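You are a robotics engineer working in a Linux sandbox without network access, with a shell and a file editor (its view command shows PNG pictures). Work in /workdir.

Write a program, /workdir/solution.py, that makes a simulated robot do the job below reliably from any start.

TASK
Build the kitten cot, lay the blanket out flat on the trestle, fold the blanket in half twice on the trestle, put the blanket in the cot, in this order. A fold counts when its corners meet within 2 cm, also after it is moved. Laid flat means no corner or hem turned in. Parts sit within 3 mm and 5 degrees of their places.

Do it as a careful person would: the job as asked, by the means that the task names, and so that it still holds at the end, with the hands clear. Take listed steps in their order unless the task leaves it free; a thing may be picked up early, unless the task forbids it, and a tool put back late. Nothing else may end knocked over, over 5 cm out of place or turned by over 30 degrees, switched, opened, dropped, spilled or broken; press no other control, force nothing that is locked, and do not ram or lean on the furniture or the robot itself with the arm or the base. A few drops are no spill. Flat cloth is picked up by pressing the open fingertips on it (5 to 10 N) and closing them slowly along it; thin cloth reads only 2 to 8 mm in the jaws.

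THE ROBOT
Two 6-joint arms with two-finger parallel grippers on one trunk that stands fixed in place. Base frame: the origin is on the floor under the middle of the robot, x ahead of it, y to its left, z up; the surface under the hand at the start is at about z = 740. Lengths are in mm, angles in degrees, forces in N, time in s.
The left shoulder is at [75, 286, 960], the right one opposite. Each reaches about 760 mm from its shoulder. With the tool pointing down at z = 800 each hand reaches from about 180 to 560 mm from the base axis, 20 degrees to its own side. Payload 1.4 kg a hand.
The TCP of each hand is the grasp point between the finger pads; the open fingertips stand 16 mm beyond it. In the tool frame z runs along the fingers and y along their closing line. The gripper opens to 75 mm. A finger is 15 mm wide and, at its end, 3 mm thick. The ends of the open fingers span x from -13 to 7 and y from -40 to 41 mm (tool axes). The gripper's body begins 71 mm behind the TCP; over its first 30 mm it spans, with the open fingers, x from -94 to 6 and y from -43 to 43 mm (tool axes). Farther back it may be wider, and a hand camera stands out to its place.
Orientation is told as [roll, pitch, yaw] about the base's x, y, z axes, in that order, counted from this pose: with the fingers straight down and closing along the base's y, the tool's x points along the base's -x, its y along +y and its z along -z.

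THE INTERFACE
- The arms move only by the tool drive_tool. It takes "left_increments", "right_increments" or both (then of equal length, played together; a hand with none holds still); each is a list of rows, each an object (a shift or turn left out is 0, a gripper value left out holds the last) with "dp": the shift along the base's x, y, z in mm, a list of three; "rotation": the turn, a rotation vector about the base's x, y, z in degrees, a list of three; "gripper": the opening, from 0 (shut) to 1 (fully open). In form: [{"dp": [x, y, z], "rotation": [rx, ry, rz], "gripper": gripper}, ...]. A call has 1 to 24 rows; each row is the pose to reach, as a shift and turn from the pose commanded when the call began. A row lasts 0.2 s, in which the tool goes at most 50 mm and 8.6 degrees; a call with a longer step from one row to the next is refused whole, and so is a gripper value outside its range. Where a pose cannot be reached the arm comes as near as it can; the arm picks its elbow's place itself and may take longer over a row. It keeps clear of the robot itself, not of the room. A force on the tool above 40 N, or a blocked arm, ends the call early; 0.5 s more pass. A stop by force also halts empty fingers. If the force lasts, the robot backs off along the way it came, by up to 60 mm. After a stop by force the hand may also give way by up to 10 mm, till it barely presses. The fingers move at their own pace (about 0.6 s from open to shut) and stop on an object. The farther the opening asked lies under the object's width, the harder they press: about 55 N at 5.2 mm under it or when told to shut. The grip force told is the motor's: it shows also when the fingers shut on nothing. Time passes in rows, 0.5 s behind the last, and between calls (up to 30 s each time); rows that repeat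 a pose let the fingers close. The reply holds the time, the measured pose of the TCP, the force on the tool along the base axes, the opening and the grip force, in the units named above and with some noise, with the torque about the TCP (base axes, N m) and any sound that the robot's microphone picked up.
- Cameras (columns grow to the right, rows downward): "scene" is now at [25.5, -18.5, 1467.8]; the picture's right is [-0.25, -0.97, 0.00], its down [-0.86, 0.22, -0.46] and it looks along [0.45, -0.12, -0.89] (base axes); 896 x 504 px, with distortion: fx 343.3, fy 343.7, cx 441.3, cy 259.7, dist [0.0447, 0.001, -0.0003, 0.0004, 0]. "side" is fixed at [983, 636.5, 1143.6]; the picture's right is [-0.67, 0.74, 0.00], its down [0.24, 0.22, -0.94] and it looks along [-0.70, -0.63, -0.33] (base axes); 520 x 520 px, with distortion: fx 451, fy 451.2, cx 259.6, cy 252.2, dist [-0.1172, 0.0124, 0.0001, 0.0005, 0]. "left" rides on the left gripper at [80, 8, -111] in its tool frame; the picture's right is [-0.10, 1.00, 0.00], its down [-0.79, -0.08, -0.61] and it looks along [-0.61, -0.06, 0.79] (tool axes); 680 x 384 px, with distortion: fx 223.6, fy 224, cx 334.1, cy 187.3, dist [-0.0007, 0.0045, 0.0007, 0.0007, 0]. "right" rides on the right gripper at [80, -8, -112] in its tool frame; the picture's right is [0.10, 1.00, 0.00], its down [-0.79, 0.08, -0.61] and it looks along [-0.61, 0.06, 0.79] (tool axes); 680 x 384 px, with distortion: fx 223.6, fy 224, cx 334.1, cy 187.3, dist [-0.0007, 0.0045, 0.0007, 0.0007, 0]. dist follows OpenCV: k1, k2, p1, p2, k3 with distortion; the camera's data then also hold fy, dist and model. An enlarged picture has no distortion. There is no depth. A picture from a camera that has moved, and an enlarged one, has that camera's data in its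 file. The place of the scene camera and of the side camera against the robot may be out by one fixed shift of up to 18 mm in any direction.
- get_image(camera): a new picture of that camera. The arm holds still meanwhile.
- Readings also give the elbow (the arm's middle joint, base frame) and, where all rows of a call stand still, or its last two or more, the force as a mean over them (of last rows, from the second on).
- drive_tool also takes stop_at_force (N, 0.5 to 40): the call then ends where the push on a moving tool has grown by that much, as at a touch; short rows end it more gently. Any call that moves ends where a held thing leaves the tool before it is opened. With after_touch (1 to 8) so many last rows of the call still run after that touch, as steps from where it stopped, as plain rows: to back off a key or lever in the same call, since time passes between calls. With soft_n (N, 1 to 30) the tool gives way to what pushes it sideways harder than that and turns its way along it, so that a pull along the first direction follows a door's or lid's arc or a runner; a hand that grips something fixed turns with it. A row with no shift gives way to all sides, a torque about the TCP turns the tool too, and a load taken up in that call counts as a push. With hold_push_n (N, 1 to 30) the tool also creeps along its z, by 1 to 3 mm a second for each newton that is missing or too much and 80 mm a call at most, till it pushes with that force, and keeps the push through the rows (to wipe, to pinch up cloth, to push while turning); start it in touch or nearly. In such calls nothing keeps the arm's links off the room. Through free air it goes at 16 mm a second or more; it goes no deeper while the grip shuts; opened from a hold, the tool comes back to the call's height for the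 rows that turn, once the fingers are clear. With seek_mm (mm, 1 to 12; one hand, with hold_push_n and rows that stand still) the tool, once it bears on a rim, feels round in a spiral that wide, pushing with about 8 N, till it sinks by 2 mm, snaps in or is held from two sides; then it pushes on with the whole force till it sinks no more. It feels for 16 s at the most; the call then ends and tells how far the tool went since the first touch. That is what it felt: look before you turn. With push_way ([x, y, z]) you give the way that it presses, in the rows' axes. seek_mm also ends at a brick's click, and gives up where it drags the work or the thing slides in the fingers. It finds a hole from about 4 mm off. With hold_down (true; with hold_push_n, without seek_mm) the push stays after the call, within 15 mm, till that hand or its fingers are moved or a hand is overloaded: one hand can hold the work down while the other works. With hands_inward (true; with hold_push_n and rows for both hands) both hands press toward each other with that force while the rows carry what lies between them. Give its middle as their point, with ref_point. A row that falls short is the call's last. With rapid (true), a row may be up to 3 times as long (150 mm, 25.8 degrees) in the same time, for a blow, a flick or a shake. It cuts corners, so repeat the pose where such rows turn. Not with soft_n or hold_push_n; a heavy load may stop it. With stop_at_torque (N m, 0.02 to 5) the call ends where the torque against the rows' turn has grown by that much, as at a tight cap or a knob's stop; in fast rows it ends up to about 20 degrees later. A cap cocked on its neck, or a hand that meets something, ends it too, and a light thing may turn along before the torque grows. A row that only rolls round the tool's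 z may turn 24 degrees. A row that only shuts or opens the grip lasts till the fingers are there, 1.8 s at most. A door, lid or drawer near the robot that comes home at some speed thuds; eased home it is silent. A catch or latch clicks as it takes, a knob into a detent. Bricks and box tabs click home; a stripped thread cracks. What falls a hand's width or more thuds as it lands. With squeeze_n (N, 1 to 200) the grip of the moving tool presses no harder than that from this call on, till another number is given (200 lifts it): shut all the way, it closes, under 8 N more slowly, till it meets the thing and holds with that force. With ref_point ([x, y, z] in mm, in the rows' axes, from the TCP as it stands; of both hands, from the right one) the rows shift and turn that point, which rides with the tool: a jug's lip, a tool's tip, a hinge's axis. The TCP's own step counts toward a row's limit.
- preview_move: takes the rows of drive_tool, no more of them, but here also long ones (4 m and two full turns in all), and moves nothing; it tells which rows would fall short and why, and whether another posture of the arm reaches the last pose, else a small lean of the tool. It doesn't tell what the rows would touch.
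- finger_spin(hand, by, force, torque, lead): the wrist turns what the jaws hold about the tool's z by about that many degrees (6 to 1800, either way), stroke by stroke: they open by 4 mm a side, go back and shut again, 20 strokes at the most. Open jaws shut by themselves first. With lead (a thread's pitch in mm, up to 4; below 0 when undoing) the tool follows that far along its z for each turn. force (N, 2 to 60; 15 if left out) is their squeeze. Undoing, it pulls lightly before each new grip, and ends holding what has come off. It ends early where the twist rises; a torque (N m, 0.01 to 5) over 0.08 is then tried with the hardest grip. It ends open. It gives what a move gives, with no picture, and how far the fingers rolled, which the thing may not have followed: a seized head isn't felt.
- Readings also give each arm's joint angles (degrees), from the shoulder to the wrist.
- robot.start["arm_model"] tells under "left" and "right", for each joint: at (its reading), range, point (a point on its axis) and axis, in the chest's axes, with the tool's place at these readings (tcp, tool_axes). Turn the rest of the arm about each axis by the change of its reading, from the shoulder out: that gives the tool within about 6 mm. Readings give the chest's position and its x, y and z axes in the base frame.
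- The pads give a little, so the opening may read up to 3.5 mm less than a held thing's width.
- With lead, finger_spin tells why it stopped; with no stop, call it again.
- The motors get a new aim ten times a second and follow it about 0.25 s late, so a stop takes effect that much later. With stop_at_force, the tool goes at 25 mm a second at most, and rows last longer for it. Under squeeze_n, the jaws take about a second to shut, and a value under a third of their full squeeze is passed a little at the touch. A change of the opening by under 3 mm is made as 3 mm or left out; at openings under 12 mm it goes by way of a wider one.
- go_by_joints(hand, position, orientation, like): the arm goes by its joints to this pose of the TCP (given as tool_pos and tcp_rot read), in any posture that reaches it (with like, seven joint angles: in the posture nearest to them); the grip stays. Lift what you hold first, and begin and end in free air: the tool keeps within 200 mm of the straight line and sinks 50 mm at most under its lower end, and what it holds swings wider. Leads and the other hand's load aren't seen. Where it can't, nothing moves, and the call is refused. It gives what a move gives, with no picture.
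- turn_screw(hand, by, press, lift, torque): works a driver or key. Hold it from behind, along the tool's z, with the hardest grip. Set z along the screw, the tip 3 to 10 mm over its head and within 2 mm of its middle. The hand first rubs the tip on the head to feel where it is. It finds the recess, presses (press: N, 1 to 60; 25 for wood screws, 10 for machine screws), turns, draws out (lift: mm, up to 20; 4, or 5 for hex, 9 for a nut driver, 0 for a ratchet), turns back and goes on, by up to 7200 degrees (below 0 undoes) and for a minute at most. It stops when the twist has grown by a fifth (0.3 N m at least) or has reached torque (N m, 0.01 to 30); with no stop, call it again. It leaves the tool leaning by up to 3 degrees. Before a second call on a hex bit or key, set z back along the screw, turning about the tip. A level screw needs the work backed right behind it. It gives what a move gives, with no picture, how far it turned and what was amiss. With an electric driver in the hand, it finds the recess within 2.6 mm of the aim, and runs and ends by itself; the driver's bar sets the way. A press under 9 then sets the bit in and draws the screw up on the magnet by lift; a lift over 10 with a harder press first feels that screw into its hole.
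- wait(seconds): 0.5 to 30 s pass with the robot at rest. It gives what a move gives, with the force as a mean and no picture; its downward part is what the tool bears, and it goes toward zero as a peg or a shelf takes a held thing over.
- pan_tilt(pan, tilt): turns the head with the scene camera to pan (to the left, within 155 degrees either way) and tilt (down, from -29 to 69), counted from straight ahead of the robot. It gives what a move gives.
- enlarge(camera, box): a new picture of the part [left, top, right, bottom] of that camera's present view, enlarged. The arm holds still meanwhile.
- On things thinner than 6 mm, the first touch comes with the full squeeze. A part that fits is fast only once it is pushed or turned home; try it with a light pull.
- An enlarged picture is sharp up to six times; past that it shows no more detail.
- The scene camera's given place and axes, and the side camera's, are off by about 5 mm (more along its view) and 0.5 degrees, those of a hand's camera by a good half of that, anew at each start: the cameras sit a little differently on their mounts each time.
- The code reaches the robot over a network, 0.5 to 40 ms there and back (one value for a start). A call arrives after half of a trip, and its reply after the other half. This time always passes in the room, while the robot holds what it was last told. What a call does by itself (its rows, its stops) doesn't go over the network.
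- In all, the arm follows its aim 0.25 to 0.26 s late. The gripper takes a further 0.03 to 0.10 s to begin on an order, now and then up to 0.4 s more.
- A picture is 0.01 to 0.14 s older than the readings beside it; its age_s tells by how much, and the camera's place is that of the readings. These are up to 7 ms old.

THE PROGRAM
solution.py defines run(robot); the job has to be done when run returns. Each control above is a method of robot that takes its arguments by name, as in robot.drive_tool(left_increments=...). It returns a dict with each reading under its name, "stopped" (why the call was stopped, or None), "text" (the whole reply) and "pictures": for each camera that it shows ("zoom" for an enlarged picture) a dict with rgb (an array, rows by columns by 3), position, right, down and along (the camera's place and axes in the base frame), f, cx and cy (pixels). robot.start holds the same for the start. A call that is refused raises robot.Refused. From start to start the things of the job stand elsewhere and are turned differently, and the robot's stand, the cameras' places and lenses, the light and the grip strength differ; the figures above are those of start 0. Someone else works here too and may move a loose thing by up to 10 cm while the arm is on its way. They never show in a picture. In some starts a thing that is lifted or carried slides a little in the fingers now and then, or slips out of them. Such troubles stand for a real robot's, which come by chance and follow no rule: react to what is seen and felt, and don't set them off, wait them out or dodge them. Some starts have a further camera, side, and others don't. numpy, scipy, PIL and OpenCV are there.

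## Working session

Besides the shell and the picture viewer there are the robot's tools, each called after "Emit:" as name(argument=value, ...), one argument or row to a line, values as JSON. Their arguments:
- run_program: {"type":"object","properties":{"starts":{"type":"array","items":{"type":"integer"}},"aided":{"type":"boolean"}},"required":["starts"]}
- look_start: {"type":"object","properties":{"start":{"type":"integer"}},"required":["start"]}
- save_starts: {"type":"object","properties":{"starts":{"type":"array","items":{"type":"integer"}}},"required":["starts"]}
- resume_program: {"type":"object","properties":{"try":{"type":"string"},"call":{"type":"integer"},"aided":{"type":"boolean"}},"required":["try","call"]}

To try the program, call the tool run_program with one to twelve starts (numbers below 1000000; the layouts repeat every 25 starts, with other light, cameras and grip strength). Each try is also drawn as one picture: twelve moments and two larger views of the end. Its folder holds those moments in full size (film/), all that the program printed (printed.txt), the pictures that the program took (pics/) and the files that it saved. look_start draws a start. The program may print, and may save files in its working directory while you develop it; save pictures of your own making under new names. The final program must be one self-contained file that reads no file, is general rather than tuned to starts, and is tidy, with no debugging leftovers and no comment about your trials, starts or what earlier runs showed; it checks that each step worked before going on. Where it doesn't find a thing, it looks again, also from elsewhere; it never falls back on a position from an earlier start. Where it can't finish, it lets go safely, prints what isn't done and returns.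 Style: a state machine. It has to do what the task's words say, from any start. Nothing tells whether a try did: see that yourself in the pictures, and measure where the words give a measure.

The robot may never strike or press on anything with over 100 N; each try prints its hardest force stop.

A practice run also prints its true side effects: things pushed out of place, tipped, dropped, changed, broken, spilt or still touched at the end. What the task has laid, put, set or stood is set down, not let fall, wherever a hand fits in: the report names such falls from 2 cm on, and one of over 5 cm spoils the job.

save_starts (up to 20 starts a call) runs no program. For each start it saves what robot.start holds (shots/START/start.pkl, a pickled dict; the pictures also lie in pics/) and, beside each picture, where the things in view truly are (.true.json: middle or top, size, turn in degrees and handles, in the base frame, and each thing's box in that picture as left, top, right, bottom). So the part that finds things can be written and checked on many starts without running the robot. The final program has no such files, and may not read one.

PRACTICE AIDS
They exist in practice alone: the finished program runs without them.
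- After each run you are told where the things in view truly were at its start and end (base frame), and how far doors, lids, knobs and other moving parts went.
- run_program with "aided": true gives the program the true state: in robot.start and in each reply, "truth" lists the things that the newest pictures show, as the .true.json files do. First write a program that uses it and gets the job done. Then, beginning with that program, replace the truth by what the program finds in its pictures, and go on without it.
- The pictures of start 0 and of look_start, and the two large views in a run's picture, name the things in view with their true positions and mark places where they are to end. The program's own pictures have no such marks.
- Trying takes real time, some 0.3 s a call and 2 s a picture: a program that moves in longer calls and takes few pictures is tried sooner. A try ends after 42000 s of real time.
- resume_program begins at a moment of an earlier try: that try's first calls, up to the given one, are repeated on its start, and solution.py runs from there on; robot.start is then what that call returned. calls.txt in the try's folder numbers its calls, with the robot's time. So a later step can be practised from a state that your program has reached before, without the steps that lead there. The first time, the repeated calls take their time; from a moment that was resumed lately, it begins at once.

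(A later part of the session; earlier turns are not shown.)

```bash
cd /workdir && cat dev/lib.py; cat dev/sol_batch.py dev/sol_queue.py
```

```text
import glob,json,os,sys,pickle,time
for _f in sorted(glob.glob('/workdir/src/*.py')):
    exec(compile(open(_f).read(),_f,'exec'))
from PIL import Image
np.set_printoptions(precision=1,suppress=True,linewidth=170)
def load(path):
    d=json.load(open(path[:-4]+'.json')); d['rgb']=np.array(Image.open(path).convert('RGB'))
    p=Picture(d); p.path=path; return p
def save(path,img): Image.fromarray(np.asarray(img).astype(np.uint8)).save(path)
def mosaic(imgs,cols,path='/tmp/m.png',w=None):
    imgs=[np.dstack([i]*3) if i.ndim==2 else i for i in imgs]
    if w: imgs=[cv2.resize(i,(w,int(i.shape[0]*w/i.shape[1])),interpolation=cv2.INTER_AREA) for i in imgs]
    h=max(i.shape[0] for i in imgs);w=max(i.shape[1] for i in imgs);rows=-(-len(imgs)//cols)
    m=np.zeros((h*rows,w*cols,3),np.uint8)
    for k,i in enumerate(imgs): m[h*(k//cols):h*(k//cols)+i.shape[0],w*(k%cols):w*(k%cols)+i.shape[1]]=i
    save(path,m)
def label(img,t,at=(4,14)):
    cv2.putText(img,str(t),at,0,0.5,(0,0,0),3);cv2.putText(img,str(t),at,0,0.5,(255,255,0),1);return img
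def truth(s):
    d={}
    for s2 in (s%25,s%25+25):
        for f in glob.glob(f'/workdir/shots/{s2}/pics/*.true.json'):
            for o in json.load(open(f))['things']: d[o['name']]=o
    return d
import re
def start_no(): return int(re.search(r'start(\d+)',os.getcwd()).group(1))
def log(*a):
    with open('log.txt','a') as f: print(*a,file=f)
class Spy:
    """dev wrapper: logs every call and keeps truth"""
    def __init__(s,robot):
        s._r=robot; s.start=robot.start; s.Refused=robot.Refused; s.T={o['name']:o for o in robot.start.get('truth',[])}; s.n=0; s.t0=time.time()
        s.f=open('calls.pkl','wb'); SPY[0]=s; s.t=0; pickle.dump(robot.start,open('start.pkl','wb')); open('src.txt','w').write(''.join(open(f).read() for f in sorted(glob.glob('/workdir/src/*.py'))))
    def __getattr__(s,name):
        def call(**k):
            r=getattr(s._r,name)(**k); s.n+=1; s.t=r.get('t',s.t)
            s.T.update({o['name']:o for o in r.get('truth',[])})
            pickle.dump((s.n,name,k,{a:b for a,b in r.items() if a!='pictures'},time.time()-s.t0),s.f); s.f.flush()
            extra=[l for l in r['text'].split('\n') if not re.match(r'(t:|left_|right_|chest|head pan|taken|\S+ joints allow|[\d.]+ times)',l)]
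            if extra or r['stopped']: log('   #',s.n,name,r.get('t'),extra)
            return r
        return call
def box(c,size,yaw=0):
    return np.array([np.array(c)+turn(EZ,yaw)@(np.array(s)*size/2) for s in itertools.product((-1,1),repeat=3)])
def calls(d):
    out=[];f=open(d+'/calls.pkl','rb')
    try:
        while True: out.append(pickle.load(f))
    except Exception: return out
def pic(d):
    p=Picture.__new__(Picture); p.__dict__=dict(d); p.rgb=p.rgb.astype(np.float32); return p
def draw(p,parts,pose,img=None,col=(255,255,0),covers=()):
    img=u8(p) if img is None else img
    for u in outline(p,parts,pose,covers)[1]: cv2.circle(img,tuple((u*16).astype(int)),12,col,-1,cv2.LINE_AA,4)
    return img

def u8(p): return np.clip(p.rgb,0,255).astype(np.uint8)
SPY=[None]; _k=[0]
def fmt(x):
    if isinstance(x,(float,np.floating)): return f'{x:.2f}'
    return str(x)
def trace(*a,show=None,img=None,outline=None,hands=(),board=None,pose=None,keep=None,quiet=False,grips=None,stage=None,job=None,peek=None):
    s=SPY[0]
    if quiet: return
    if s is None: print(*map(fmt,a)); return
    tag=''
    if keep is not None and KEEP[0]:
        pk=lambda p: {**p.__dict__,'rgb':u8(p)}
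        pickle.dump(([pk(p) for p in keep[0]],*keep[1:],dict(s.T)),open(f'k{s.n:03d}.pkl','wb'))
    if board and s.T:
        if pose is None: s.get_image(camera='scene')
        if board in s.T:
            o=s.T[board]; c=s.T['kitten cot'] if 'kitten cot' in s.T else s.T['cot']; C=frame(turn(EZ,c['yaw']),at_height(c.get('centre',c.get('top')),740)); mid=(0,0,o['size'][2]/2)
            t=apply(inverse(C),o['centre'])
            if pose is None: a+=('TRUE',t-apply(SEATS[board],mid),wrap(o['yaw']-c['yaw']),o['tilt'])
            else: a+=('ERR',apply(pose,mid)-t,wrap(heading(pose[:3,0])-o['yaw']+c['yaw']))
    if outline is not None:
        img=show_outline(outline,s.T); pickle.dump((s.n,outline.points,s.T.get('blanket')),open(f'o{s.n:03d}.pkl','wb'))
    if stage:
        c,f=stage; p=c.rig.close_up(np.array([e+turn(EZ,f.way)@v for e in f.ends.values() for v in block((50,-f.length/2-50),(-40,40),[0])]),0); C=np.array(s.T['blanket']['own_corners'],float); A=turn(EZ,f.way); tips={h:tip(c.rig.pose(h)) for h in HANDS}
        pickle.dump(({**p.__dict__,'rgb':u8(p)},C,f,tips,{h:c.rig.joints(h) for h in HANDS}),open(f's{s.n:03d}.pkl','wb')); i=lambda v:np.round(v).astype(int).tolist()
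        for h in HANDS:
            near=C[np.abs((C-f.ends[h])@A[:,1])<90]; near=near[np.argsort(near[:,2])]
            a+=(h[0],'tip',i((tips[h]-f.ends[h])@A),'off',i((tips[h]-tip(c.rig.goal[h]))@A),'z',c.rig.goal[h][:3,2]@A,'C',i((near-f.ends[h])@A))
        img=cv2.resize(u8(p),(p.size[0]*400//p.size[1],400),interpolation=cv2.INTER_AREA)
    if job:
        j,st=job; c=j.cloth; tag={'FOLD_ONCE':'FLAT','FOLD_TWICE':'1','TUCK_IN':'2','WITHDRAW':'COT'}.get(st.name)
        if tag and not j.setbacks[st]:
            try: fold_state(c,c.look() if tag=='COT' else j.outline,tag)
            except Exception as e: why(e)
        tag=''; checkpoint(j.rig,j,st)
        if st.name in HALT or s.t>CAP[0] and st.name in('SPREAD','PASS_BOARD','FETCH_BOARD'): raise SystemError('halt')
    if peek and PEEK:
        c,nips=peek; rig=c.rig
        while rig.queue: rig._send({})
        h=PEEK[0]; n=nips[h]; PEEK[1].append(np.concatenate([cv2.resize(u8(rig.close_up(n.point+block((-45,55),(-65,65),[15]),0)),(360,280),interpolation=cv2.INTER_AREA),cv2.resize(np.asarray(s.enlarge(camera=h,box=[250,130,430,270])['pictures']['zoom']['rgb']).astype(np.uint8),(360,280))])); C=np.array(s.T['blanket']['own_corners'],float)[c.ids][[1,0,3,2]]; A=turn(EZ,n.closing)
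        a=(a[0],rig.gap(h),'tips',((apply(rig.pose(h),TIP+np.outer((-.5,.5),EY)*rig.gap(h))-n.point)@A).round().astype(int).tolist(),'C',((C-n.point)@A).astype(int).tolist())
    if grips:
        rig,nips=grips; ims=[cv2.resize(np.asarray(s.enlarge(camera=h,box=[250,130,430,270])['pictures']['zoom']['rgb']).astype(np.uint8),(360,280)) for h in nips]; img=np.concatenate(ims,1)
        if 'blanket' in s.T:
            C=np.array(s.T['blanket']['own_corners'])
            for h,n in nips.items():
                d=C-tip(rig.pose(h)); d=d[np.argsort(norm(d))]; d=d[norm(d)<max(norm(d[0])+1,70)]; a+=('CORNER',(d@turn(EZ,n.closing+180*(n.back<0))).astype(int).tolist())
    if hands and VERBOSE[0]:
        ims=[np.asarray(s.get_image(camera=h)['pictures'][h]['rgb']).astype(np.uint8) for h in hands if h in s.start['pictures']]
        ims=[cv2.resize(i[120:384,190:490],(575,506),interpolation=cv2.INTER_CUBIC) if i.shape[0]==384 else cv2.resize(i,(506,506)) if i.shape[0]==520 else cv2.resize(i[:,150:750],(600,506)) for i in ims]
        img=np.concatenate(ims,1)
    if (outline is not None or hands) and 'blanket' in s.T: a=a+('TRUE',np.array(s.T['blanket']['own_corners']).astype(int).tolist(),s.T['blanket'].get('lies_open'))
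    if show is not None or img is not None:
        _k[0]+=1; tag=f'd{_k[0]:03d}_{a[0]}.jpg'.replace(' ','_'); Image.fromarray(draw(*show) if img is None else img).save(tag,quality=88)
    log(f'[{s.n} t={s.t} r={time.time()-s.t0:.0f}]',*map(fmt,a),tag)
def show_outline(o,T=None,marks=()):
    p=o.picture; im=u8(p)
    for u in p.pixels(o.points[::2]): cv2.circle(im,tuple((u*16).astype(int)),10,(255,255,0),-1,cv2.LINE_AA,4)
    for t in o.tips():
        u=p.pixels(t.point); cv2.circle(im,tuple(u.astype(int)),5,(0,255,255),1); label(im,f'{t.score:.2f}',tuple(p.pixels(t.point-22*toward(t.inward)).astype(int)-(14,-4)))
    if T is not None and 'blanket' in T:
        for i,c in enumerate(T['blanket']['own_corners']):
            u=p.pixels(c).astype(int); cv2.drawMarker(im,tuple(u),(255,255,255),cv2.MARKER_CROSS,12,1); cv2.putText(im,str(i),tuple(u+(5,-5)),0,0.7,(255,255,255),2)
    for m in marks: cv2.drawMarker(im,tuple(p.pixels(m).astype(int)),(0,0,255),cv2.MARKER_TILTED_CROSS,10,2)
    return im

VERBOSE=[True]; KEEP=[False]
import traceback
def guard(f):
    def run(robot):
        try: f(Spy(robot))
        except Exception as e:
            tb=traceback.extract_tb(e.__traceback__); log('EXC',repr(e)[:300],[(t.name,t.lineno) for t in tb[1:]])
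    return run
class Ideal:
    """offline robot: goes exactly where told"""
    class Refused(Exception): pass
    def __init__(s,pan=-4):
        s.P={h:rest_pose(h,2) for h in HANDS}; s.G={h:75. for h in HANDS}; s.t=0; s.rows=[]
        a=turn(EZ,pan)@turn(EY,55)
        s.start=s.r(); s.start['pictures']={'scene':dict(rgb=np.zeros((504,896,3)),position=[27,-3,1468],right=-a[:,1],down=-a[:,2],along=a[:,0],f=343,cx=448,cy=252)}
        for h in HANDS:
            R=s.P[h][:3,:3]; sd=SIDE[h]; s.start['pictures'][h]=dict(rgb=np.zeros((384,680,3)),position=apply(s.P[h],(80,8*sd,-111)),right=R@[-.1*sd,1,0],down=R@[-.79,-.08*sd,-.61],along=R@[-.61,-.06*sd,.79],f=224,cx=340,cy=192)
    def r(s):
        d={'stopped':None,'t':s.t,'text':''}
        for h in HANDS:
            d[h+'_tool_pos']=s.P[h][:3,3].copy(); d[h+'_tcp_rot']=Rotation.from_matrix(s.P[h][:3,:3]@DOWN).as_euler('xyz',True); d[h+'_finger_gap']=max(s.G[h],8); d[h+'_contact_force']=[0,0,0]
        return d
    def drive_tool(s,**k):
        for h in HANDS:
            if h+'_increments' in k:
                rows=k[h+'_increments']; P=s.P[h]; n=len(rows)
                for row in rows:
                    s.P[h]=frame(turn(row.get('rotation',[0,0,0]))@P[:3,:3],P[:3,3]+row['dp']); s.G[h]=row.get('gripper',s.G[h]/75)*75; s.rows.append((h,s.P[h]))
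        s.t+=0.2*n+0.5
        return s.r()
def offline(s):
    L=pickle.load(open('/workdir/dev/layouts.pkl','rb'))[s]
    g=Rig(Ideal(heading(L['table'][:3,0])-4)); sc=Scene(g)
    sc.table,sc.table_size,sc.cot,sc.rack,sc.leaflet=L['table'],np.array([740.,1380]),L['cot'],L['rack'],L['leaflet']
    sc.boards={n:sc.rack@RACK_SLOT[n] for n in BOARDS}; sc.expect_blanket(truth(s)['blanket']['corners'])
    return g,sc
def sub(f,a,b):
    f='/workdir/src/'+[x for x in os.listdir('/workdir/src') if x.startswith(f)][0]; s=open(f).read(); assert s.count(a)==1,(f,s.count(a),a); open(f,'w').write(s.replace(a,b))
def prepared(robot):
    """dev: survey, cached per start number"""
    g=Rig(robot); sc=Scene(g); f=f'/workdir/dev/cache/{start_no()}.pkl'
    if os.path.exists(f):
        d=pickle.load(open(f,'rb')); sc.__dict__.update(d['scene']); g.gains,g.correction=d['gains'],d['correction']
        for h in HANDS: g.calibration[h]=Calibration(h,d['cal'][h]); g.goal[h]=g.pose(h)
        g.reading=robot.pan_tilt(pan=d['pan'],tilt=55); sc.rest(which=2); g.look()
    else:
        sc.survey(); pan=[c[2]['pan'] for c in calls('.') if c[1]=='pan_tilt'][-1]
        pickle.dump(dict(scene={k:v for k,v in sc.__dict__.items() if k!='rig'},gains=g.gains,correction=g.correction,cal={h:g.calibration[h].values for h in HANDS},pan=pan),open(f,'wb'))
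    return g,sc
def cut(f,a,b,new):
    f='/workdir/src/'+[x for x in os.listdir('/workdir/src') if x.startswith(f)][0]; s=open(f).read(); i=s.index(a); j=s.index(b,i) if b else len(s); open(f,'w').write(s[:i]+new+s[j:])

class Replay:
    """feeds a recorded try back to the program"""
    class Refused(Exception): pass
    def __init__(s,d,start):
        s.C=calls(d); s.files=sorted(f for f in glob.glob(d+'/pics/*.png') if not os.path.basename(f).startswith('000')); s.n=0; s.T={}
        s.files.sort(key=lambda f:int(os.path.basename(f).split('_')[0]))
        f=d+'/start.pkl'
        s.start=pickle.load(open(f if os.path.exists(f) else f'/workdir/shots/{start}/start.pkl','rb'))
    def __getattr__(s,name):
        def call(**k):
            if s.n>=len(s.C): raise EOFError
            c=s.C[s.n]; s.n+=1; assert c[1]==name,(s.n,c[1],name)
            r=dict(c[3]); s.T.update({o['name']:o for o in r.get('truth',[])})
            if name in ('enlarge','get_image'):
                f=s.files.pop(0); d=json.load(open(f[:-4]+'.json')); d['rgb']=np.array(Image.open(f).convert('RGB'))
                r['pictures']={'zoom' if name=='enlarge' else k['camera']:d}
            return r
        return call
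def checkpoint(g,*objs):
    r=g.robot; g.robot=None; rd=g.reading; g.reading={a:b for a,b in rd.items() if a!='pictures'}
    pickle.dump((g,)+objs,open(f'cp{r.n}.pkl','wb')); g.robot=r; log('checkpoint',r.n)
def restore(robot,path):
    o=pickle.load(open(path,'rb')); o[0].robot=robot; robot.start['pictures']={'scene':0,'left':0,'right':0,**pickle.load(open(os.path.dirname(path)+'/start.pkl','rb'))['pictures']}; return o

def why(e): log('TROUBLE',str(e)[:150],[(t.name,t.lineno) for t in traceback.extract_tb(e.__traceback__)[1:]])

VARY={}; _rng=np.random.default_rng(os.getpid())
def vary():
    for k,v in VARY.items(): P[k]=v[_rng.integers(len(v))]
def film(c,hand='right'):
    t=tip(c.rig.pose(hand)); m=(t+at_height(SPY[0].T['blanket']['centre'] if t[2]>1100 and t[1]>-250 else c.scene.cot[:3,3],770))/2
    p=c.rig.close_up(m+block((-190,190),(-190,190),[0]),0); return cv2.resize(u8(p),(p.size[0]*270//p.size[1],270),interpolation=cv2.INTER_AREA)

HALT=[]; PEEK=[]; CAP=[1e9]
def side_view(at,w=170,h=80,size=(640,300)):
    s=SPY[0]; p=Picture(pickle.load(open(f'/workdir/shots/{start_no()}/start.pkl','rb'))['pictures']['side']); u=p.pixels(at); k=np.array([w,h])*p.focal[0]/norm(p.eye-at)
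    return cv2.resize(np.asarray(s.enlarge(camera='side',box=[int(v) for v in np.r_[u-k,u+k]])['pictures']['zoom']['rgb']).astype(np.uint8),size,interpolation=cv2.INTER_AREA)
def sheet(ims,cols=3):
    ims=ims+[ims[0]*0]*(-len(ims)%cols); trace('scoop',img=np.concatenate([np.concatenate(ims[i:i+cols],1) for i in range(0,len(ims),cols)],0))
def pop():
    L=open('/workdir/dev/queue.txt').read().strip().split('\n'); open('/workdir/dev/queue.txt','w').write('\n'.join(L[1:])); log('BEGIN',time.ctime(),L[0]); return L[0]
def fold_state(c,o,tag):
    """offsets from the bottom corner: along the long side outward, across outward, height"""
    C=np.array(SPY[0].T['blanket']['own_corners'],float); way=c.way() if tag!='COT' else heading(c.scene.cot[:3,0]); R=rectangle(o,way); sides=norm(np.roll(R,-1,0)-R).astype(int)
    u=unit(R[1]+R[0]-R[2]-R[3]); A=np.array([u,np.cross(EZ,u),EZ]).T; rel=lambda i,j:((C[c.ids[i]]-at_height(C[c.ids[j]],740))@A).round().astype(int).tolist()
    if tag=='FLAT': c.ids=[int(np.argmin(norm(C-r))) for r in R]; D=(C[c.ids]-R)[:,:2]; log('FOLD0',sides,norm(D-np.median(D,0)).astype(int),C[c.ids,2].astype(int)-740,SPY[0].T['blanket']['lies_open']); return R
    if tag=='1': log('FOLD1',sides,'A',rel(3,2),'B',rel(0,1))
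    else: log('FOLD'+tag,sides,rel(0,1),rel(3,1),rel(2,1),'max',int(max(norm((a-b)[:2]) for a in C for b in C)))
    ps=[c.rig.close_up(R[k]+block((-75,45),(-60,60),[10])+(0,15*s,0),0) for k,s in ((1,1),(2,-1))[:1+(tag=='1')]] if tag!='COT' else [c.rig.close_up(C.mean(0)+block((-60,60),(-60,60),[0]),0)]
    pickle.dump((tag,[{**p.__dict__,'rgb':u8(p)} for p in [o.picture]+ps],R,C[c.ids]),open(f'z{SPY[0].n:03d}.pkl','wb')); trace('zoom',img=np.concatenate([cv2.resize(u8(p),(500,500),interpolation=cv2.INTER_AREA) for p in ps],1))
    return R
def whole(robot,first='FETCH_BOARD'):
    g,sc=prepared(robot); j=Job(robot); j.rig,j.scene,j.home=g,sc,sc.cot; j.builder,j.cloth=Builder(g,sc),Cloth(g,sc); j.spreader,j.folder=Spreader(j.cloth),Folder(j.cloth)
    j.run(State[first]); return j
def again(robot,run,call):
    g,j,st=restore(robot,f'/workdir/runs/{run}_start{start_no()}/cp{call}.pkl'); j.begun[st]-=1; return j,st
class _Old(pickle.Unpickler):
    def find_class(s,m,n): return (lambda v:next(x for x in State if x.task==v[0])) if n=='State' else super().find_class(m,n)
def again(robot,run,call):
    d=f'/workdir/runs/{run}_start{start_no()}'; g,j,st=_Old(open(f'{d}/cp{call}.pkl','rb')).load(); g.robot=robot; robot.t=g.reading['t']
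    robot.start['pictures']={'scene':0,'left':0,'right':0,**pickle.load(open(d+'/start.pkl','rb'))['pictures']}
    j.begun={**dict.fromkeys(State,0),**j.begun}; j.begun[st]-=1
    if not isinstance(j.setbacks,dict): j.setbacks=dict.fromkeys(State,0); j.due=st; j.spreader.shortfall=15.
    return j,st
def try_tuck(robot,run,call,see=True,whole=False,**k):
    j,st=again(robot,run,call); [(Q if a in Q and not a.startswith('P') else P).update({a.lstrip('P'):b}) for a,b in k.items()]; c=j.cloth
    if see: PEEK[:]=['right',[]]
    if not whole:
        def stop(*a,**k): raise SystemError('halt')
        c.carry=stop
    try: j.tuck_in(); j.scene.rest(which=2); fold_state(c,c.look(),'COT')
    finally:
        if see: sheet(PEEK[1],5)
import sys; sys.path.insert(0,'/workdir/dev')
from lib import *
@guard
def run(robot):
    VERBOSE[0]=False; CAP[0]=330; whole(robot,'MAKE_ROOM'); log('END')
import sys; sys.path.insert(0,'/workdir/dev')
from lib import *
@guard
def run(robot):
    VERBOSE[0]=False; exec(pop()); log('END')
```

```bash
cd /workdir && cat src/g_build.py
```

```text
# ---------------------------------------------------------------- building the cot

ENTRY = POST_TOP - COT_FLOOR
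FEET = block((-138, 138), (-SLOT_Y, SLOT_Y), [0])
FOOT_ENDS = block((-BOARD_HALF, BOARD_HALF), [0], [0])
FOOT_MARKS = block((-134, -80, 80, 134), [0], (0, 40))
JAWS, STAND_OFF = 34.0, shift(-70 * EZ)


def plate_grasps(xs, zs, tilts):
    """Tool poses that close on the faces of an upright plate, in the plate's frame."""
    x, z, tilt, flip = np.array(list(itertools.product(xs, zs, tilts, (0, 180))), float).T
    return frame(about(1, np.radians(tilt)) @ DOWN @ about(2, np.radians(flip)), np.c_[x, 0 * x, z])


def on_board(name, points):
    flat = points.reshape(-1, 3)[:, ::2]
    hulls = [cv2.convexHull(part[:, ::2].astype(np.float32))[:, 0] for part in BOARDS[name]]
    return np.any([within(hull, flat) for hull in hulls], 0).reshape(points.shape[:-1])


def board_points(name, step):
    points = block(np.linspace(-130, 130, round(260 / step) + 1), [0], np.arange(4, 150, step))
    return points[on_board(name, points)]


def board_grasps(name):
    """The grasps that have the pads on a board and keep its edge off the palm."""
    grasps = plate_grasps(range(-120, 121, 15), range(22, 135, 9), range(-96, 97, 12))
    pads = apply(grasps, [(6, 0, 17), (-6, 0, 17), (6, 0, -8), (-14, 0, -8)])
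    grasps = grasps[(on_board(name, pads) & ((norm(pads - PAW) > 22) | (name != "headboard"))).all(1)]
    x, _, z = np.moveaxis((board_points(name, 7) - grasps[:, None, :3, 3]) @ grasps[:, :3, :3], -1, 0)
    return grasps[(z > np.where((x > -112) & (x < 22), -42, -85)).all(1)]


def strain(rig, hand, poses, boxes, opening=JAWS, margin=2.0):
    """How near tool poses are to the arm's limits and to obstacles; infinite where they can't be taken."""
    joints, slack = rig.solve(hand, poses)
    costs, fits = np.full(slack.shape, np.inf), slack > 3
    room = clearance(arm_balls(hand, joints[fits], opening), boxes) - margin
    costs[fits] = np.where(room > 0, (np.maximum(14 - slack[fits], 0) / 6) ** 2 + (np.maximum(10 - room, 0) / 8) ** 2, np.inf)
    return costs


def insecurity(name, grasps, ups=EZ):
    """How far off centre grasps are, and how little a board may slide down in them."""
    above = apply(grasps, [6 * EZ]) + np.c_[[16, 24, 32, 40]] * np.reshape(ups, (-1, 1, 3))
    spare = on_board(name, above - 6 * EX) & on_board(name, above + 6 * EX)
    return (grasps[:, 0, 3] / 110) ** 2 + 0.3 * (~spare).sum(1) ** 2


def grasp_costs(rig, hand, name, place, grasps, lift, boxes):
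    """The cost of taking a board from a place, or setting it down there, with each grasp."""
    poses = np.array([place @ grasps, shift(lift * EZ) @ place @ grasps, place @ grasps @ STAND_OFF])
    costs = np.full(len(grasps), np.inf)
    fits = (solve_arm(hand, poses)[1] > 3).all(0)
    costs[fits] = strain(rig, hand, poses[:, fits], boxes).max(0) + insecurity(name, grasps[fits])
    return costs


def drags(rng, count, longest):
    """Random pulls on the cot's rails: where each takes hold, and the cot's poses as it slides."""
    holds = np.c_[rng.choice([-141.5, 141.5], count), np.clip(rng.uniform(-200, 200, count), -130, 130), np.full(count, 50)]
    pulls = about(2, rng.uniform(0, 2 * np.pi, count))[..., 0] * longest / 4 * np.sqrt(rng.random((count, 1)))
    angles = np.cross(holds, pulls)[:, 2] / 195 ** 2
    step = frame(about(2, angles / 2)) @ frame(about(2, angles / 2), pulls)
    return holds, np.stack([np.linalg.matrix_power(step, k) for k in range(5)], 1)


def tilted(end, push, low, high, sway=(0, 0)):
    """A board's pose from its seat: pushed toward one end; that end and the other so high over the posts and so far aside."""
    slopes = np.degrees(end * np.array([0, high - low, sway[0] - sway[1]]) / BOARD_HALF / 2)
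    return frame(turn(slopes), (end * push, np.mean(sway), ENTRY + (low + high) / 2))


def crowding(first, second):
    """How much two hands on one board are in each other's way."""
    balls = hand_balls(JAWS)
    return (np.maximum(40 - between(*((apply(grips, balls[:, :3]), balls[:, 3]) for grips in (first, second))), 0) / 12) ** 2


def draw_lots(rng, costs, count):
    weights = np.exp(costs.min() - costs)
    return rng.choice(len(costs), count, p=weights / weights.sum())


class Builder:
    """Takes the boards from the rack, passes them from hand to hand and slides them into the cot's posts."""

    def __init__(self, rig, scene):
        self.rig, self.scene, self.rng = rig, scene, np.random.default_rng(0)
        self.grasps = {name: board_grasps(name) for name in BOARDS}
        self.holder = self.grip = None
        self.placed = False

    def approach(self, hand, pose, boxes):
        self.rig.travel({hand: pose @ STAND_OFF}, boxes, {hand: JAWS})

    def take(self, hand, pose):
        """Moves the open fingers over a board or a rail and closes them; tells whether they hold it."""
        rig = self.rig
        rig.move({hand: pose @ STAND_OFF}, bias=rig.sag([hand]), rows=2, more=True)
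        rig.move({hand: pose}, pace=0.5)
        rig.settle([hand], 2.5, 2)
        rig.stay([hand], {hand: 0})
        trace("took", hand, rig.gap(hand), (inverse(pose) @ rig.pose(hand))[:3, 3])
        if 4 < rig.gap(hand) < 15:
            return True
        self.release(hand)
        return False

    def release(self, hand):
        rig = self.rig
        rig.move({hand: rig.pose(hand)}, bias=unbiased([hand]), more=True)
        rig.stay([hand], {hand: JAWS}, more=True)
        rig.load[hand] = ()
        rig.move({hand: rig.goal[hand] @ STAND_OFF})

    def drag_cot(self, cost_of, count):
        """Slides the cot by a rail to the pose of least cost that one pull can bring it to."""
        rig, scene = self.rig, self.scene
        holds, slides = drags(self.rng, count, 100)
        ends, around = scene.cot @ slides[:, -1], scene.boxes("cot", "table", *scene.seated)
        fits = scene.on_table(apply(ends, FEET), 12).all(1) & (around.distance(apply(ends, COT_RIM)).min(1) > 8)
        holds, slides, options = holds[fits], slides[fits], []
        costs = np.array([cost_of(end) for end in ends[fits]])
        for i, hand in itertools.product(np.argsort(costs)[:25], set(HANDS) - {self.holder}):
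            grasps = frame(turn(EZ, 90), holds[i]) @ plate_grasps([0], [0], range(-60, 61, 10))
            poses = scene.cot @ slides[i][:, None] @ grasps
            digging = poses[0, :, :3, 2] @ unit(poses[-1, 0, :3, 3] - poses[0, 0, :3, 3])
            strains = (strain(rig, hand, poses[0], scene.boxes("blanket"), margin=0)
                       + strain(rig, hand, np.r_[poses, poses @ STAND_OFF], scene.boxes("cot", "blanket", *scene.seated)).max(0)
                       + (1 + grasps[:, 2, 2]) + 20 * np.maximum(digging, 0) ** 2)
            options.append((costs[i] + 0.3 * strains.min(), hand, poses[:, np.argmin(strains)]))
        cost, hand, poses = min(options, key=lambda option: option[0], default=(np.inf, None, None))
        if not np.isfinite(cost):
            raise Trouble("the cot can't be brought within reach")
        goal = poses[-1] @ inverse(poses[0]) @ scene.cot
        trace("drag", hand, cost, poses[0, :3, 3], poses[0, :3, 2], "to", goal[:3, 3], heading(goal[:3, 0]))
        scene.make_way(hand, poses)
        self.approach(hand, poses[0], scene.boxes())
        before = scene.cot
        scene.find_cot()
        if apart(before, scene.cot)[0] < 5 and self.take(hand, poses[0]):
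            rig.move({hand: poses[1:]}, pace=0.25)
            rig.settle([hand], 4, 3)
            self.release(hand)
        scene.find_cot()

    def seat_costs(self, name, hand, cot, grasps):
        boxes = self.scene.boxes("cot", name, *self.scene.seated) + Boxes((cot, part) for part in COT_BOXES)
        return grasp_costs(self.rig, hand, name, cot @ SEATS[name], grasps, ENTRY + 14, boxes)

    def bring_within_reach(self, name):
        def reach(cot):
            cramped = max(62 - BODY.distance(apply(cot @ SEATS[name], FOOT_MARKS + 90 * EZ)).min(), 0) / 8
            return cramped + min(np.sort(self.seat_costs(name, hand, cot, self.grasps[name]))[3] for hand in HANDS)

        scene = self.scene
        for allowed in (1.8, 2.6, 3.0, 3.5, 4.5):
            trace("reach", reach(scene.cot))
            if reach(scene.cot) < allowed:
                return
            self.drag_cot(lambda cot: reach(cot) + norm(apply(cot, FEET) - apply(scene.cot, FEET)).max() / 200,
                          300 if np.isfinite(reach(scene.cot)) else 1500)
        raise Trouble("the posts stay out of reach")

    def meeting_costs(self, name, places, grips):
        """How awkward it is for both hands to hold a board in each of these poses."""
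        scene, eye = self.scene, self.rig.view.eye
        solved = {hand: self.rig.solve(hand, places @ [grip, grip @ STAND_OFF]) for hand, grip in grips.items()}
        slack = np.min([slack for _, slack in solved.values()], (0, 1))
        fits = np.flatnonzero(slack > 6)[:1500]
        costs, places = np.full(len(places), np.inf), places[fits]
        balls = [arm_balls(hand, solved[hand][0][0, fits], JAWS) for hand in HANDS]
        points, boxes = apply(places, board_points(name, 45)), scene.boxes()
        backed = [arm_balls(hand, solved[hand][0][1, fits], JAWS) for hand in reversed(HANDS)]
        room = np.min([between(*balls), *map(between, balls, backed), boxes.distance(points).min(1)]
                      + [clearance(b, boxes) for b in balls + backed], 0)
        behind = eye + (points - eye) * (eye[2] - TABLE_Z) / (eye[2] - points[..., 2:])
        seen = ((np.minimum(*(sight(eye, behind, b) for b in balls)) > 5) & (behind[..., 0] > 220)
                & scene.on_table(behind) & (scene.boxes("table", "cot", "blanket").distance(behind) > 20))
        facing = np.abs((places[:, :3, 1] * unit(places[:, :3, 3] - eye)).sum(1))
        costs[fits] = ((np.maximum(40 - room, 0) / 12) ** 2 + (np.maximum(22 - slack[fits], 0) / 8) ** 2
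                       + 3 * (1 - seen.mean(1)) + 4 * np.maximum(0.45 - facing, 0) + 1 - places[:, 2, 2]
                       + 0.5 * (1 - places[:, :3, 0] @ scene.cot[:3, 0])
                       + 0.5 * sum(insecurity(name, grip[fits], places[:, 2, :3]) for grip in grips.values()))
        return costs

    def meeting(self, name, hand, grips, costs):
        """The best way to pass a board on: its cost, the giver's grip, the board's pose and the taker's grip."""
        cot, rng, count, grasps = self.scene.cot, self.rng, 40000, self.grasps[name]
        ends = self.seat_costs(name, OTHER[hand], cot, grasps)
        if ends.min() > max(4.5, self.seat_costs(name, hand, cot, grasps).min()):
            wanted = self.meeting(name, OTHER[hand], grasps, 3 * insecurity(name, grasps))[1]
            ends = 8 + (norm(apply(grasps, HAND_MARKS) - apply(wanted, HAND_MARKS)).max(1) / 30) ** 2
        i, j = np.unique([draw_lots(rng, costs / 5, 20000), draw_lots(rng, ends / 5, 20000)], axis=1)
        costs = costs[i] + ends[j]
        pairs = draw_lots(rng, costs + crowding(grips[i], grasps[j]), count)
        draws = rng.uniform((240, -250, 860, -35, -35, -180), (460, 250, 1020, 35, 35, 180), (count, 6))
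        for spread in (1.0, 0.6, 0.3, 0.0):
            places = frame(Rotation.from_euler("xyz", draws[:, 3:], True).as_matrix(), draws[:, :3])
            totals = costs[pairs] + self.meeting_costs(name, places, {hand: grips[i[pairs]], OTHER[hand]: grasps[j[pairs]]})
            best = np.repeat(np.argsort(totals)[:40], 25)
            pairs, draws = pairs[best], draws[best] + spread * rng.normal(0, (30, 30, 20, 8, 8, 10), (len(best), 6))
        return totals[best[0]], grips[i[pairs[0]]], places[best[0]], grasps[j[pairs[0]]]

    def hold(self, name, hand, grip):
        self.holder, self.grip = hand, grip
        points = apply(inverse(grip), board_points(name, 28))
        self.rig.load[hand] = np.c_[points, np.full(len(points), 8)]

    def watch(self, name, lookout=None):
        """Measures how the board sits in the hand."""
        rig, hand = self.rig, self.holder
        if rig.gap(hand) < 4:
            raise Trouble("the %s slipped out" % name)
        guess = rig.pose(hand) @ inverse(self.grip)
        pose = self.scene.see_board(name, guess, ((0.5, 6, 0.5), (10, 1.5, 10)), lookout)
        if pose is not None:
            grip = inverse(pose) @ rig.pose(hand)
            if ((pose - guess) @ self.grip)[2, 3] < 10 and abs(grip[1, 3]) < 11:
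                self.hold(name, hand, grip)

    def fetch(self, name):
        rig, scene, grasps, options = self.rig, self.scene, self.grasps[name], []
        place = scene.boards[name]
        lift = 50 if place[2, 3] < TABLE_Z + 18 else TABLE_Z + POST_TOP + 20 - place[2, 3]
        for hand in HANDS:
            costs = grasp_costs(rig, hand, name, place, grasps, lift, scene.boxes(name))
            if np.isfinite(costs).any():
                direct = costs + self.seat_costs(name, hand, scene.cot, grasps)
                cost, grip, _, _ = self.meeting(name, hand, grasps, costs)
                options += [(direct.min(), hand, grasps[np.argmin(direct)]), (cost + 1, hand, grip)]
        cost, hand, grip = min(options, key=lambda option: option[0], default=(np.inf, None, None))
        if not np.isfinite(cost):
            raise Trouble("the %s is out of reach" % name)
        trace("fetch", name, hand, cost, grip[:3, 3], grip[:3, 2])
        scene.make_way(hand, [place @ grip])
        self.approach(hand, place @ grip, scene.boxes())
        seen = scene.see_board(name, place, ((1, 0.3, 3), (10, 10, 1)))
        if (seen is not None and apart(seen, place)[0] > 12) or not self.take(hand, place @ grip):
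            raise Trouble("the %s is not where it was" % name)
        del scene.boards[name]
        self.placed = False
        self.hold(name, hand, inverse(place) @ rig.pose(hand))
        rig.move({hand: shift(lift * EZ) @ rig.goal[hand]}, pace=0.25, bias={hand: rig.bias[hand] + rig.lean(hand, 2 * EZ)})
        self.watch(name)

    def can_insert(self, name):
        return self.seat_costs(name, self.holder, self.scene.cot, self.grip[None])[0] < 7

    def pass_on(self, name):
        rig, scene, giver, taker = self.rig, self.scene, self.holder, OTHER[self.holder]
        cost, _, place, grip = self.meeting(name, giver, self.grip[None], np.zeros(1))
        if cost > 25:
            raise Trouble("the hands can't meet")
        trace("meeting", cost, place[:3, 3], place[:3, 0], place[:3, 2], grip[:3, 3], grip[:3, 2])
        scene.make_way(giver, [place @ self.grip])
        rig.travel({giver: place @ self.grip}, scene.boxes())
        self.watch(name)
        rig.move({giver: place @ self.grip}, bias=rig.sag([giver]))
        self.approach(taker, place @ grip, scene.boxes())
        self.watch(name)
        place = rig.pose(giver) @ inverse(self.grip)
        if not self.take(taker, place @ grip):
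            raise Trouble("the other hand missed the %s" % name)
        self.hold(name, taker, self.grip @ inverse(rig.pose(giver)) @ rig.pose(taker))
        self.release(giver)
        scene.rest([giver], 2)

    def feet(self, name):
        """How far the two ends of the held board's foot are from their places, in the cot's axes."""
        pose = inverse(self.scene.cot @ SEATS[name]) @ self.rig.pose(self.holder) @ inverse(self.grip)
        return apply(pose, FOOT_ENDS) - FOOT_ENDS

    def post_lookout(self, name):
        """Puts the free hand where its camera sees the foot of the held board and both posts."""
        rig, scene, hand = self.rig, self.scene, OTHER[self.holder]
        seat, view = scene.cot @ SEATS[name], rig.hand_views[hand]
        marks = apply(seat, FOOT_MARKS * (1, 1, 2) + ENTRY * EZ)
        fingers = hand_balls(75.0)[len(HAND_BALLS):]
        open_view = (~shade(view, (fingers[:, :3], fingers[:, 3]), 4)).view(np.uint8)
        joints = self.rng.uniform((-45, -10, 25, -70, -70, -100), (45, 85, 140, 75, 70, 100), (60000, 6))
        joints[:, 0] += heading(seat[:3, 3] - ARM_BASE[hand])
        tools = tool_pose(hand, joints)
        eyes = apply(tools, [view.eye])
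        ways = unit(apply(inverse(seat), eyes[:, 0]) - ENTRY * EZ)
        pixels = view.pixels((marks - tools[:, None, :3, 3]) @ tools[:, :3, :3])
        costs = (norm(eyes[:, 0] - seat[:3, 3]) / 250 + 12 * np.maximum(0.65 - np.abs(ways[:, 1]), 0) ** 2
                 + 10 * (ways[:, 2] - 0.38) ** 2 + 20 * (tools[:, 2, 3] < TABLE_Z + 90)
                 + 20 * ~view.shows(pixels, 60).all(1) + 12 * (1 - sample(open_view, pixels).mean(1))
                 + 2 * (norm(eyes[:, 0] - apply(rig.goal[hand], view.eye)) < 70))
        fits = np.argsort(costs)[:800]
        joints, eyes, costs = joints[fits], eyes[fits], costs[fits]
        own = arm_balls(hand, joints)
        room, seen = clearance(own, scene.boxes()), sight(eyes, marks, own)
        for height in (0, ENTRY + 25):
            posture = solve_arm(self.holder, seat @ shift(height * EZ) @ self.grip)[0]
            room = np.minimum(room, between(own, arm_balls(self.holder, posture, JAWS, rig.load[self.holder])) - 25)
            seen = np.minimum(seen, sight(eyes, marks, arm_balls(self.holder, posture, 9)))
        costs += (np.maximum(50 - room, 0) / 12) ** 2 + 6 * (seen < 6).mean(1)
        trace("lookout", costs.min(), apply(inverse(seat), eyes[np.argmin(costs), 0]), room[np.argmin(costs)], seen[np.argmin(costs)].min())
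        rig.travel({hand: tool_pose(hand, joints[np.argmin(costs)])}, scene.boxes(), {hand: 75})

    def bring(self, name, poses, **options):
        """Moves the held board through poses that are given from its seat."""
        self.rig.move({self.holder: self.scene.cot @ SEATS[name] @ poses @ self.grip}, **options)

    def line_up(self, name, end, push, low, high):
        """Brings the board to a pose over the slots as exactly as the soft joints allow."""
        rig, hand, pose = self.rig, self.holder, tilted(end, push, low, high)
        self.bring(name, pose, pace=0.3)
        self.watch(name, OTHER[hand])
        for _ in range(4):
            self.bring(name, pose, bias=rig.sag([hand], 0.7))
            trace("feet", self.feet(name).ravel())
            if (np.abs(self.feet(name) + FOOT_ENDS - apply(pose, FOOT_ENDS)) < (2.5, 1.7, 4)).all():
                break

    def slide_in(self, name):
        """Sets first one end of the board into its slot, then the other, and lowers it; tells whether it is down."""
        rig, hand, aim = self.rig, self.holder, 0.0
        wiggle = np.c_[np.linspace(0, 1, 12), 4.5 * np.sin(np.arange(1, 13) * np.pi / 2)]
        for attempt in range(8):
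            if attempt > 1:
                self.scene.find_cot()
            back, aside = self.rng.uniform((3, -3), (9, 3)) if attempt > 2 else (4.5, 0)
            self.watch(name, OTHER[hand])
            feet = self.feet(name)
            inside = feet[:, 2] < ENTRY - 10
            trace("state", feet.ravel(), board=name)
            if (np.abs(feet[inside, :2]) > (11, 6)).any():
                self.bring(name, tilted(1, 0, 20, 20), pace=0.3)
            elif feet[:, 2].max() < 8:
                return True
            elif inside.all():
                for height in (feet[:, 2].min() - 12, 4, -2, -4):
                    if self.feet(name)[:, 2].max() > 4:
                        self.bring(name, shift(max(height, -4) * EZ), pace=0.15, bias=rig.sag([hand], 0.5))
            elif inside.any():
                end = 1 if inside[1] else -1
                self.line_up(name, end, 1, -24, 8)
                self.bring(name, [tilted(end, 4, -26, 4 - 32 * share, (0, aside + sway)) for share, sway in wiggle], rows=14)
            else:
                end = 1 if self.grip[0, 3] > 20 else -1
                aim = np.clip(aim - 0.7 * feet[(end + 1) // 2, 1] + aside, -4, 4) * (attempt > 0)
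                self.line_up(name, end, -back, 8, 40)
                self.bring(name, [tilted(end, back * (share - 1), 4 - 28 * share, 36 - 26 * share, (aim + sway, aim + sway))
                                  for share, sway in wiggle], rows=14)
        return False

    def insert(self, name):
        rig, scene, hand = self.rig, self.scene, self.holder
        scene.make_way(hand, [scene.cot @ SEATS[name] @ self.grip])
        rig.travel({hand: scene.cot @ SEATS[name] @ tilted(1, 0, 40, 40) @ self.grip}, scene.boxes())
        scene.find_cot()
        rig.stay([hand], bias=rig.sag([hand]), more=True)
        self.post_lookout(name)
        if not self.slide_in(name):
            raise Trouble("the %s does not go into the posts" % name)
        self.holder, self.placed, scene.boards[name] = None, True, scene.cot @ SEATS[name]
        scene.rest([OTHER[hand]], 2)
        self.release(hand)

    def check_seat(self, name):
        scene = self.scene
        scene.step_aside(HANDS, apply(scene.boards[name], board_points(name, 45)))
        scene.find_cot()
        seat = scene.cot @ SEATS[name]
        pose = scene.see_board(name, seat, ((0.5, 5, 0.3), (2, 0.7, 10)))
        if pose is None:
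            raise Trouble("the %s is not in its posts" % name)
        scene.boards[name] = pose
        trace("seat", *apart(pose, seat), board=name)
        if np.less(apart(pose, seat), (12, 3.5)).all():
            scene.seated.append(name)
            scene.boards[name], self.placed = seat, False

    def back_off(self):
        """Frees the hands that hold no board, and lifts a held board clear of the posts."""
        rig = self.rig
        if self.holder and rig.gap(self.holder) < 4:
            self.holder = None
        for hand in sorted(HANDS, key=lambda hand: hand == self.holder):
            with contextlib.suppress(Trouble):
                if hand == self.holder:
                    low = apply(rig.pose(hand), rig.load[hand][:, :3])[:, 2].min()
                    rig.move({hand: shift(max(TABLE_Z + POST_TOP + 30 - low, 0) * EZ) @ rig.pose(hand)}, {hand: 0}, pace=0.3)
                elif rig.gap(hand) < JAWS + 5:
                    self.release(hand)

    def put_back(self, name):
        """Stands the held board in the rack again."""
        rig, hand = self.rig, self.holder
        poses = self.scene.rack @ RACK_SLOT[name] @ frame(about(2, np.array([0, np.pi]))) @ self.grip
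        pose = poses[np.argmax(rig.solve(hand, poses)[1])]
        with contextlib.suppress(Trouble):
            self.scene.make_way(hand, [pose])
            rig.travel({hand: shift(50 * EZ) @ pose}, self.scene.boxes())
            rig.settle([hand])
            rig.move({hand: pose}, pace=0.2)
        self.release(hand)
```

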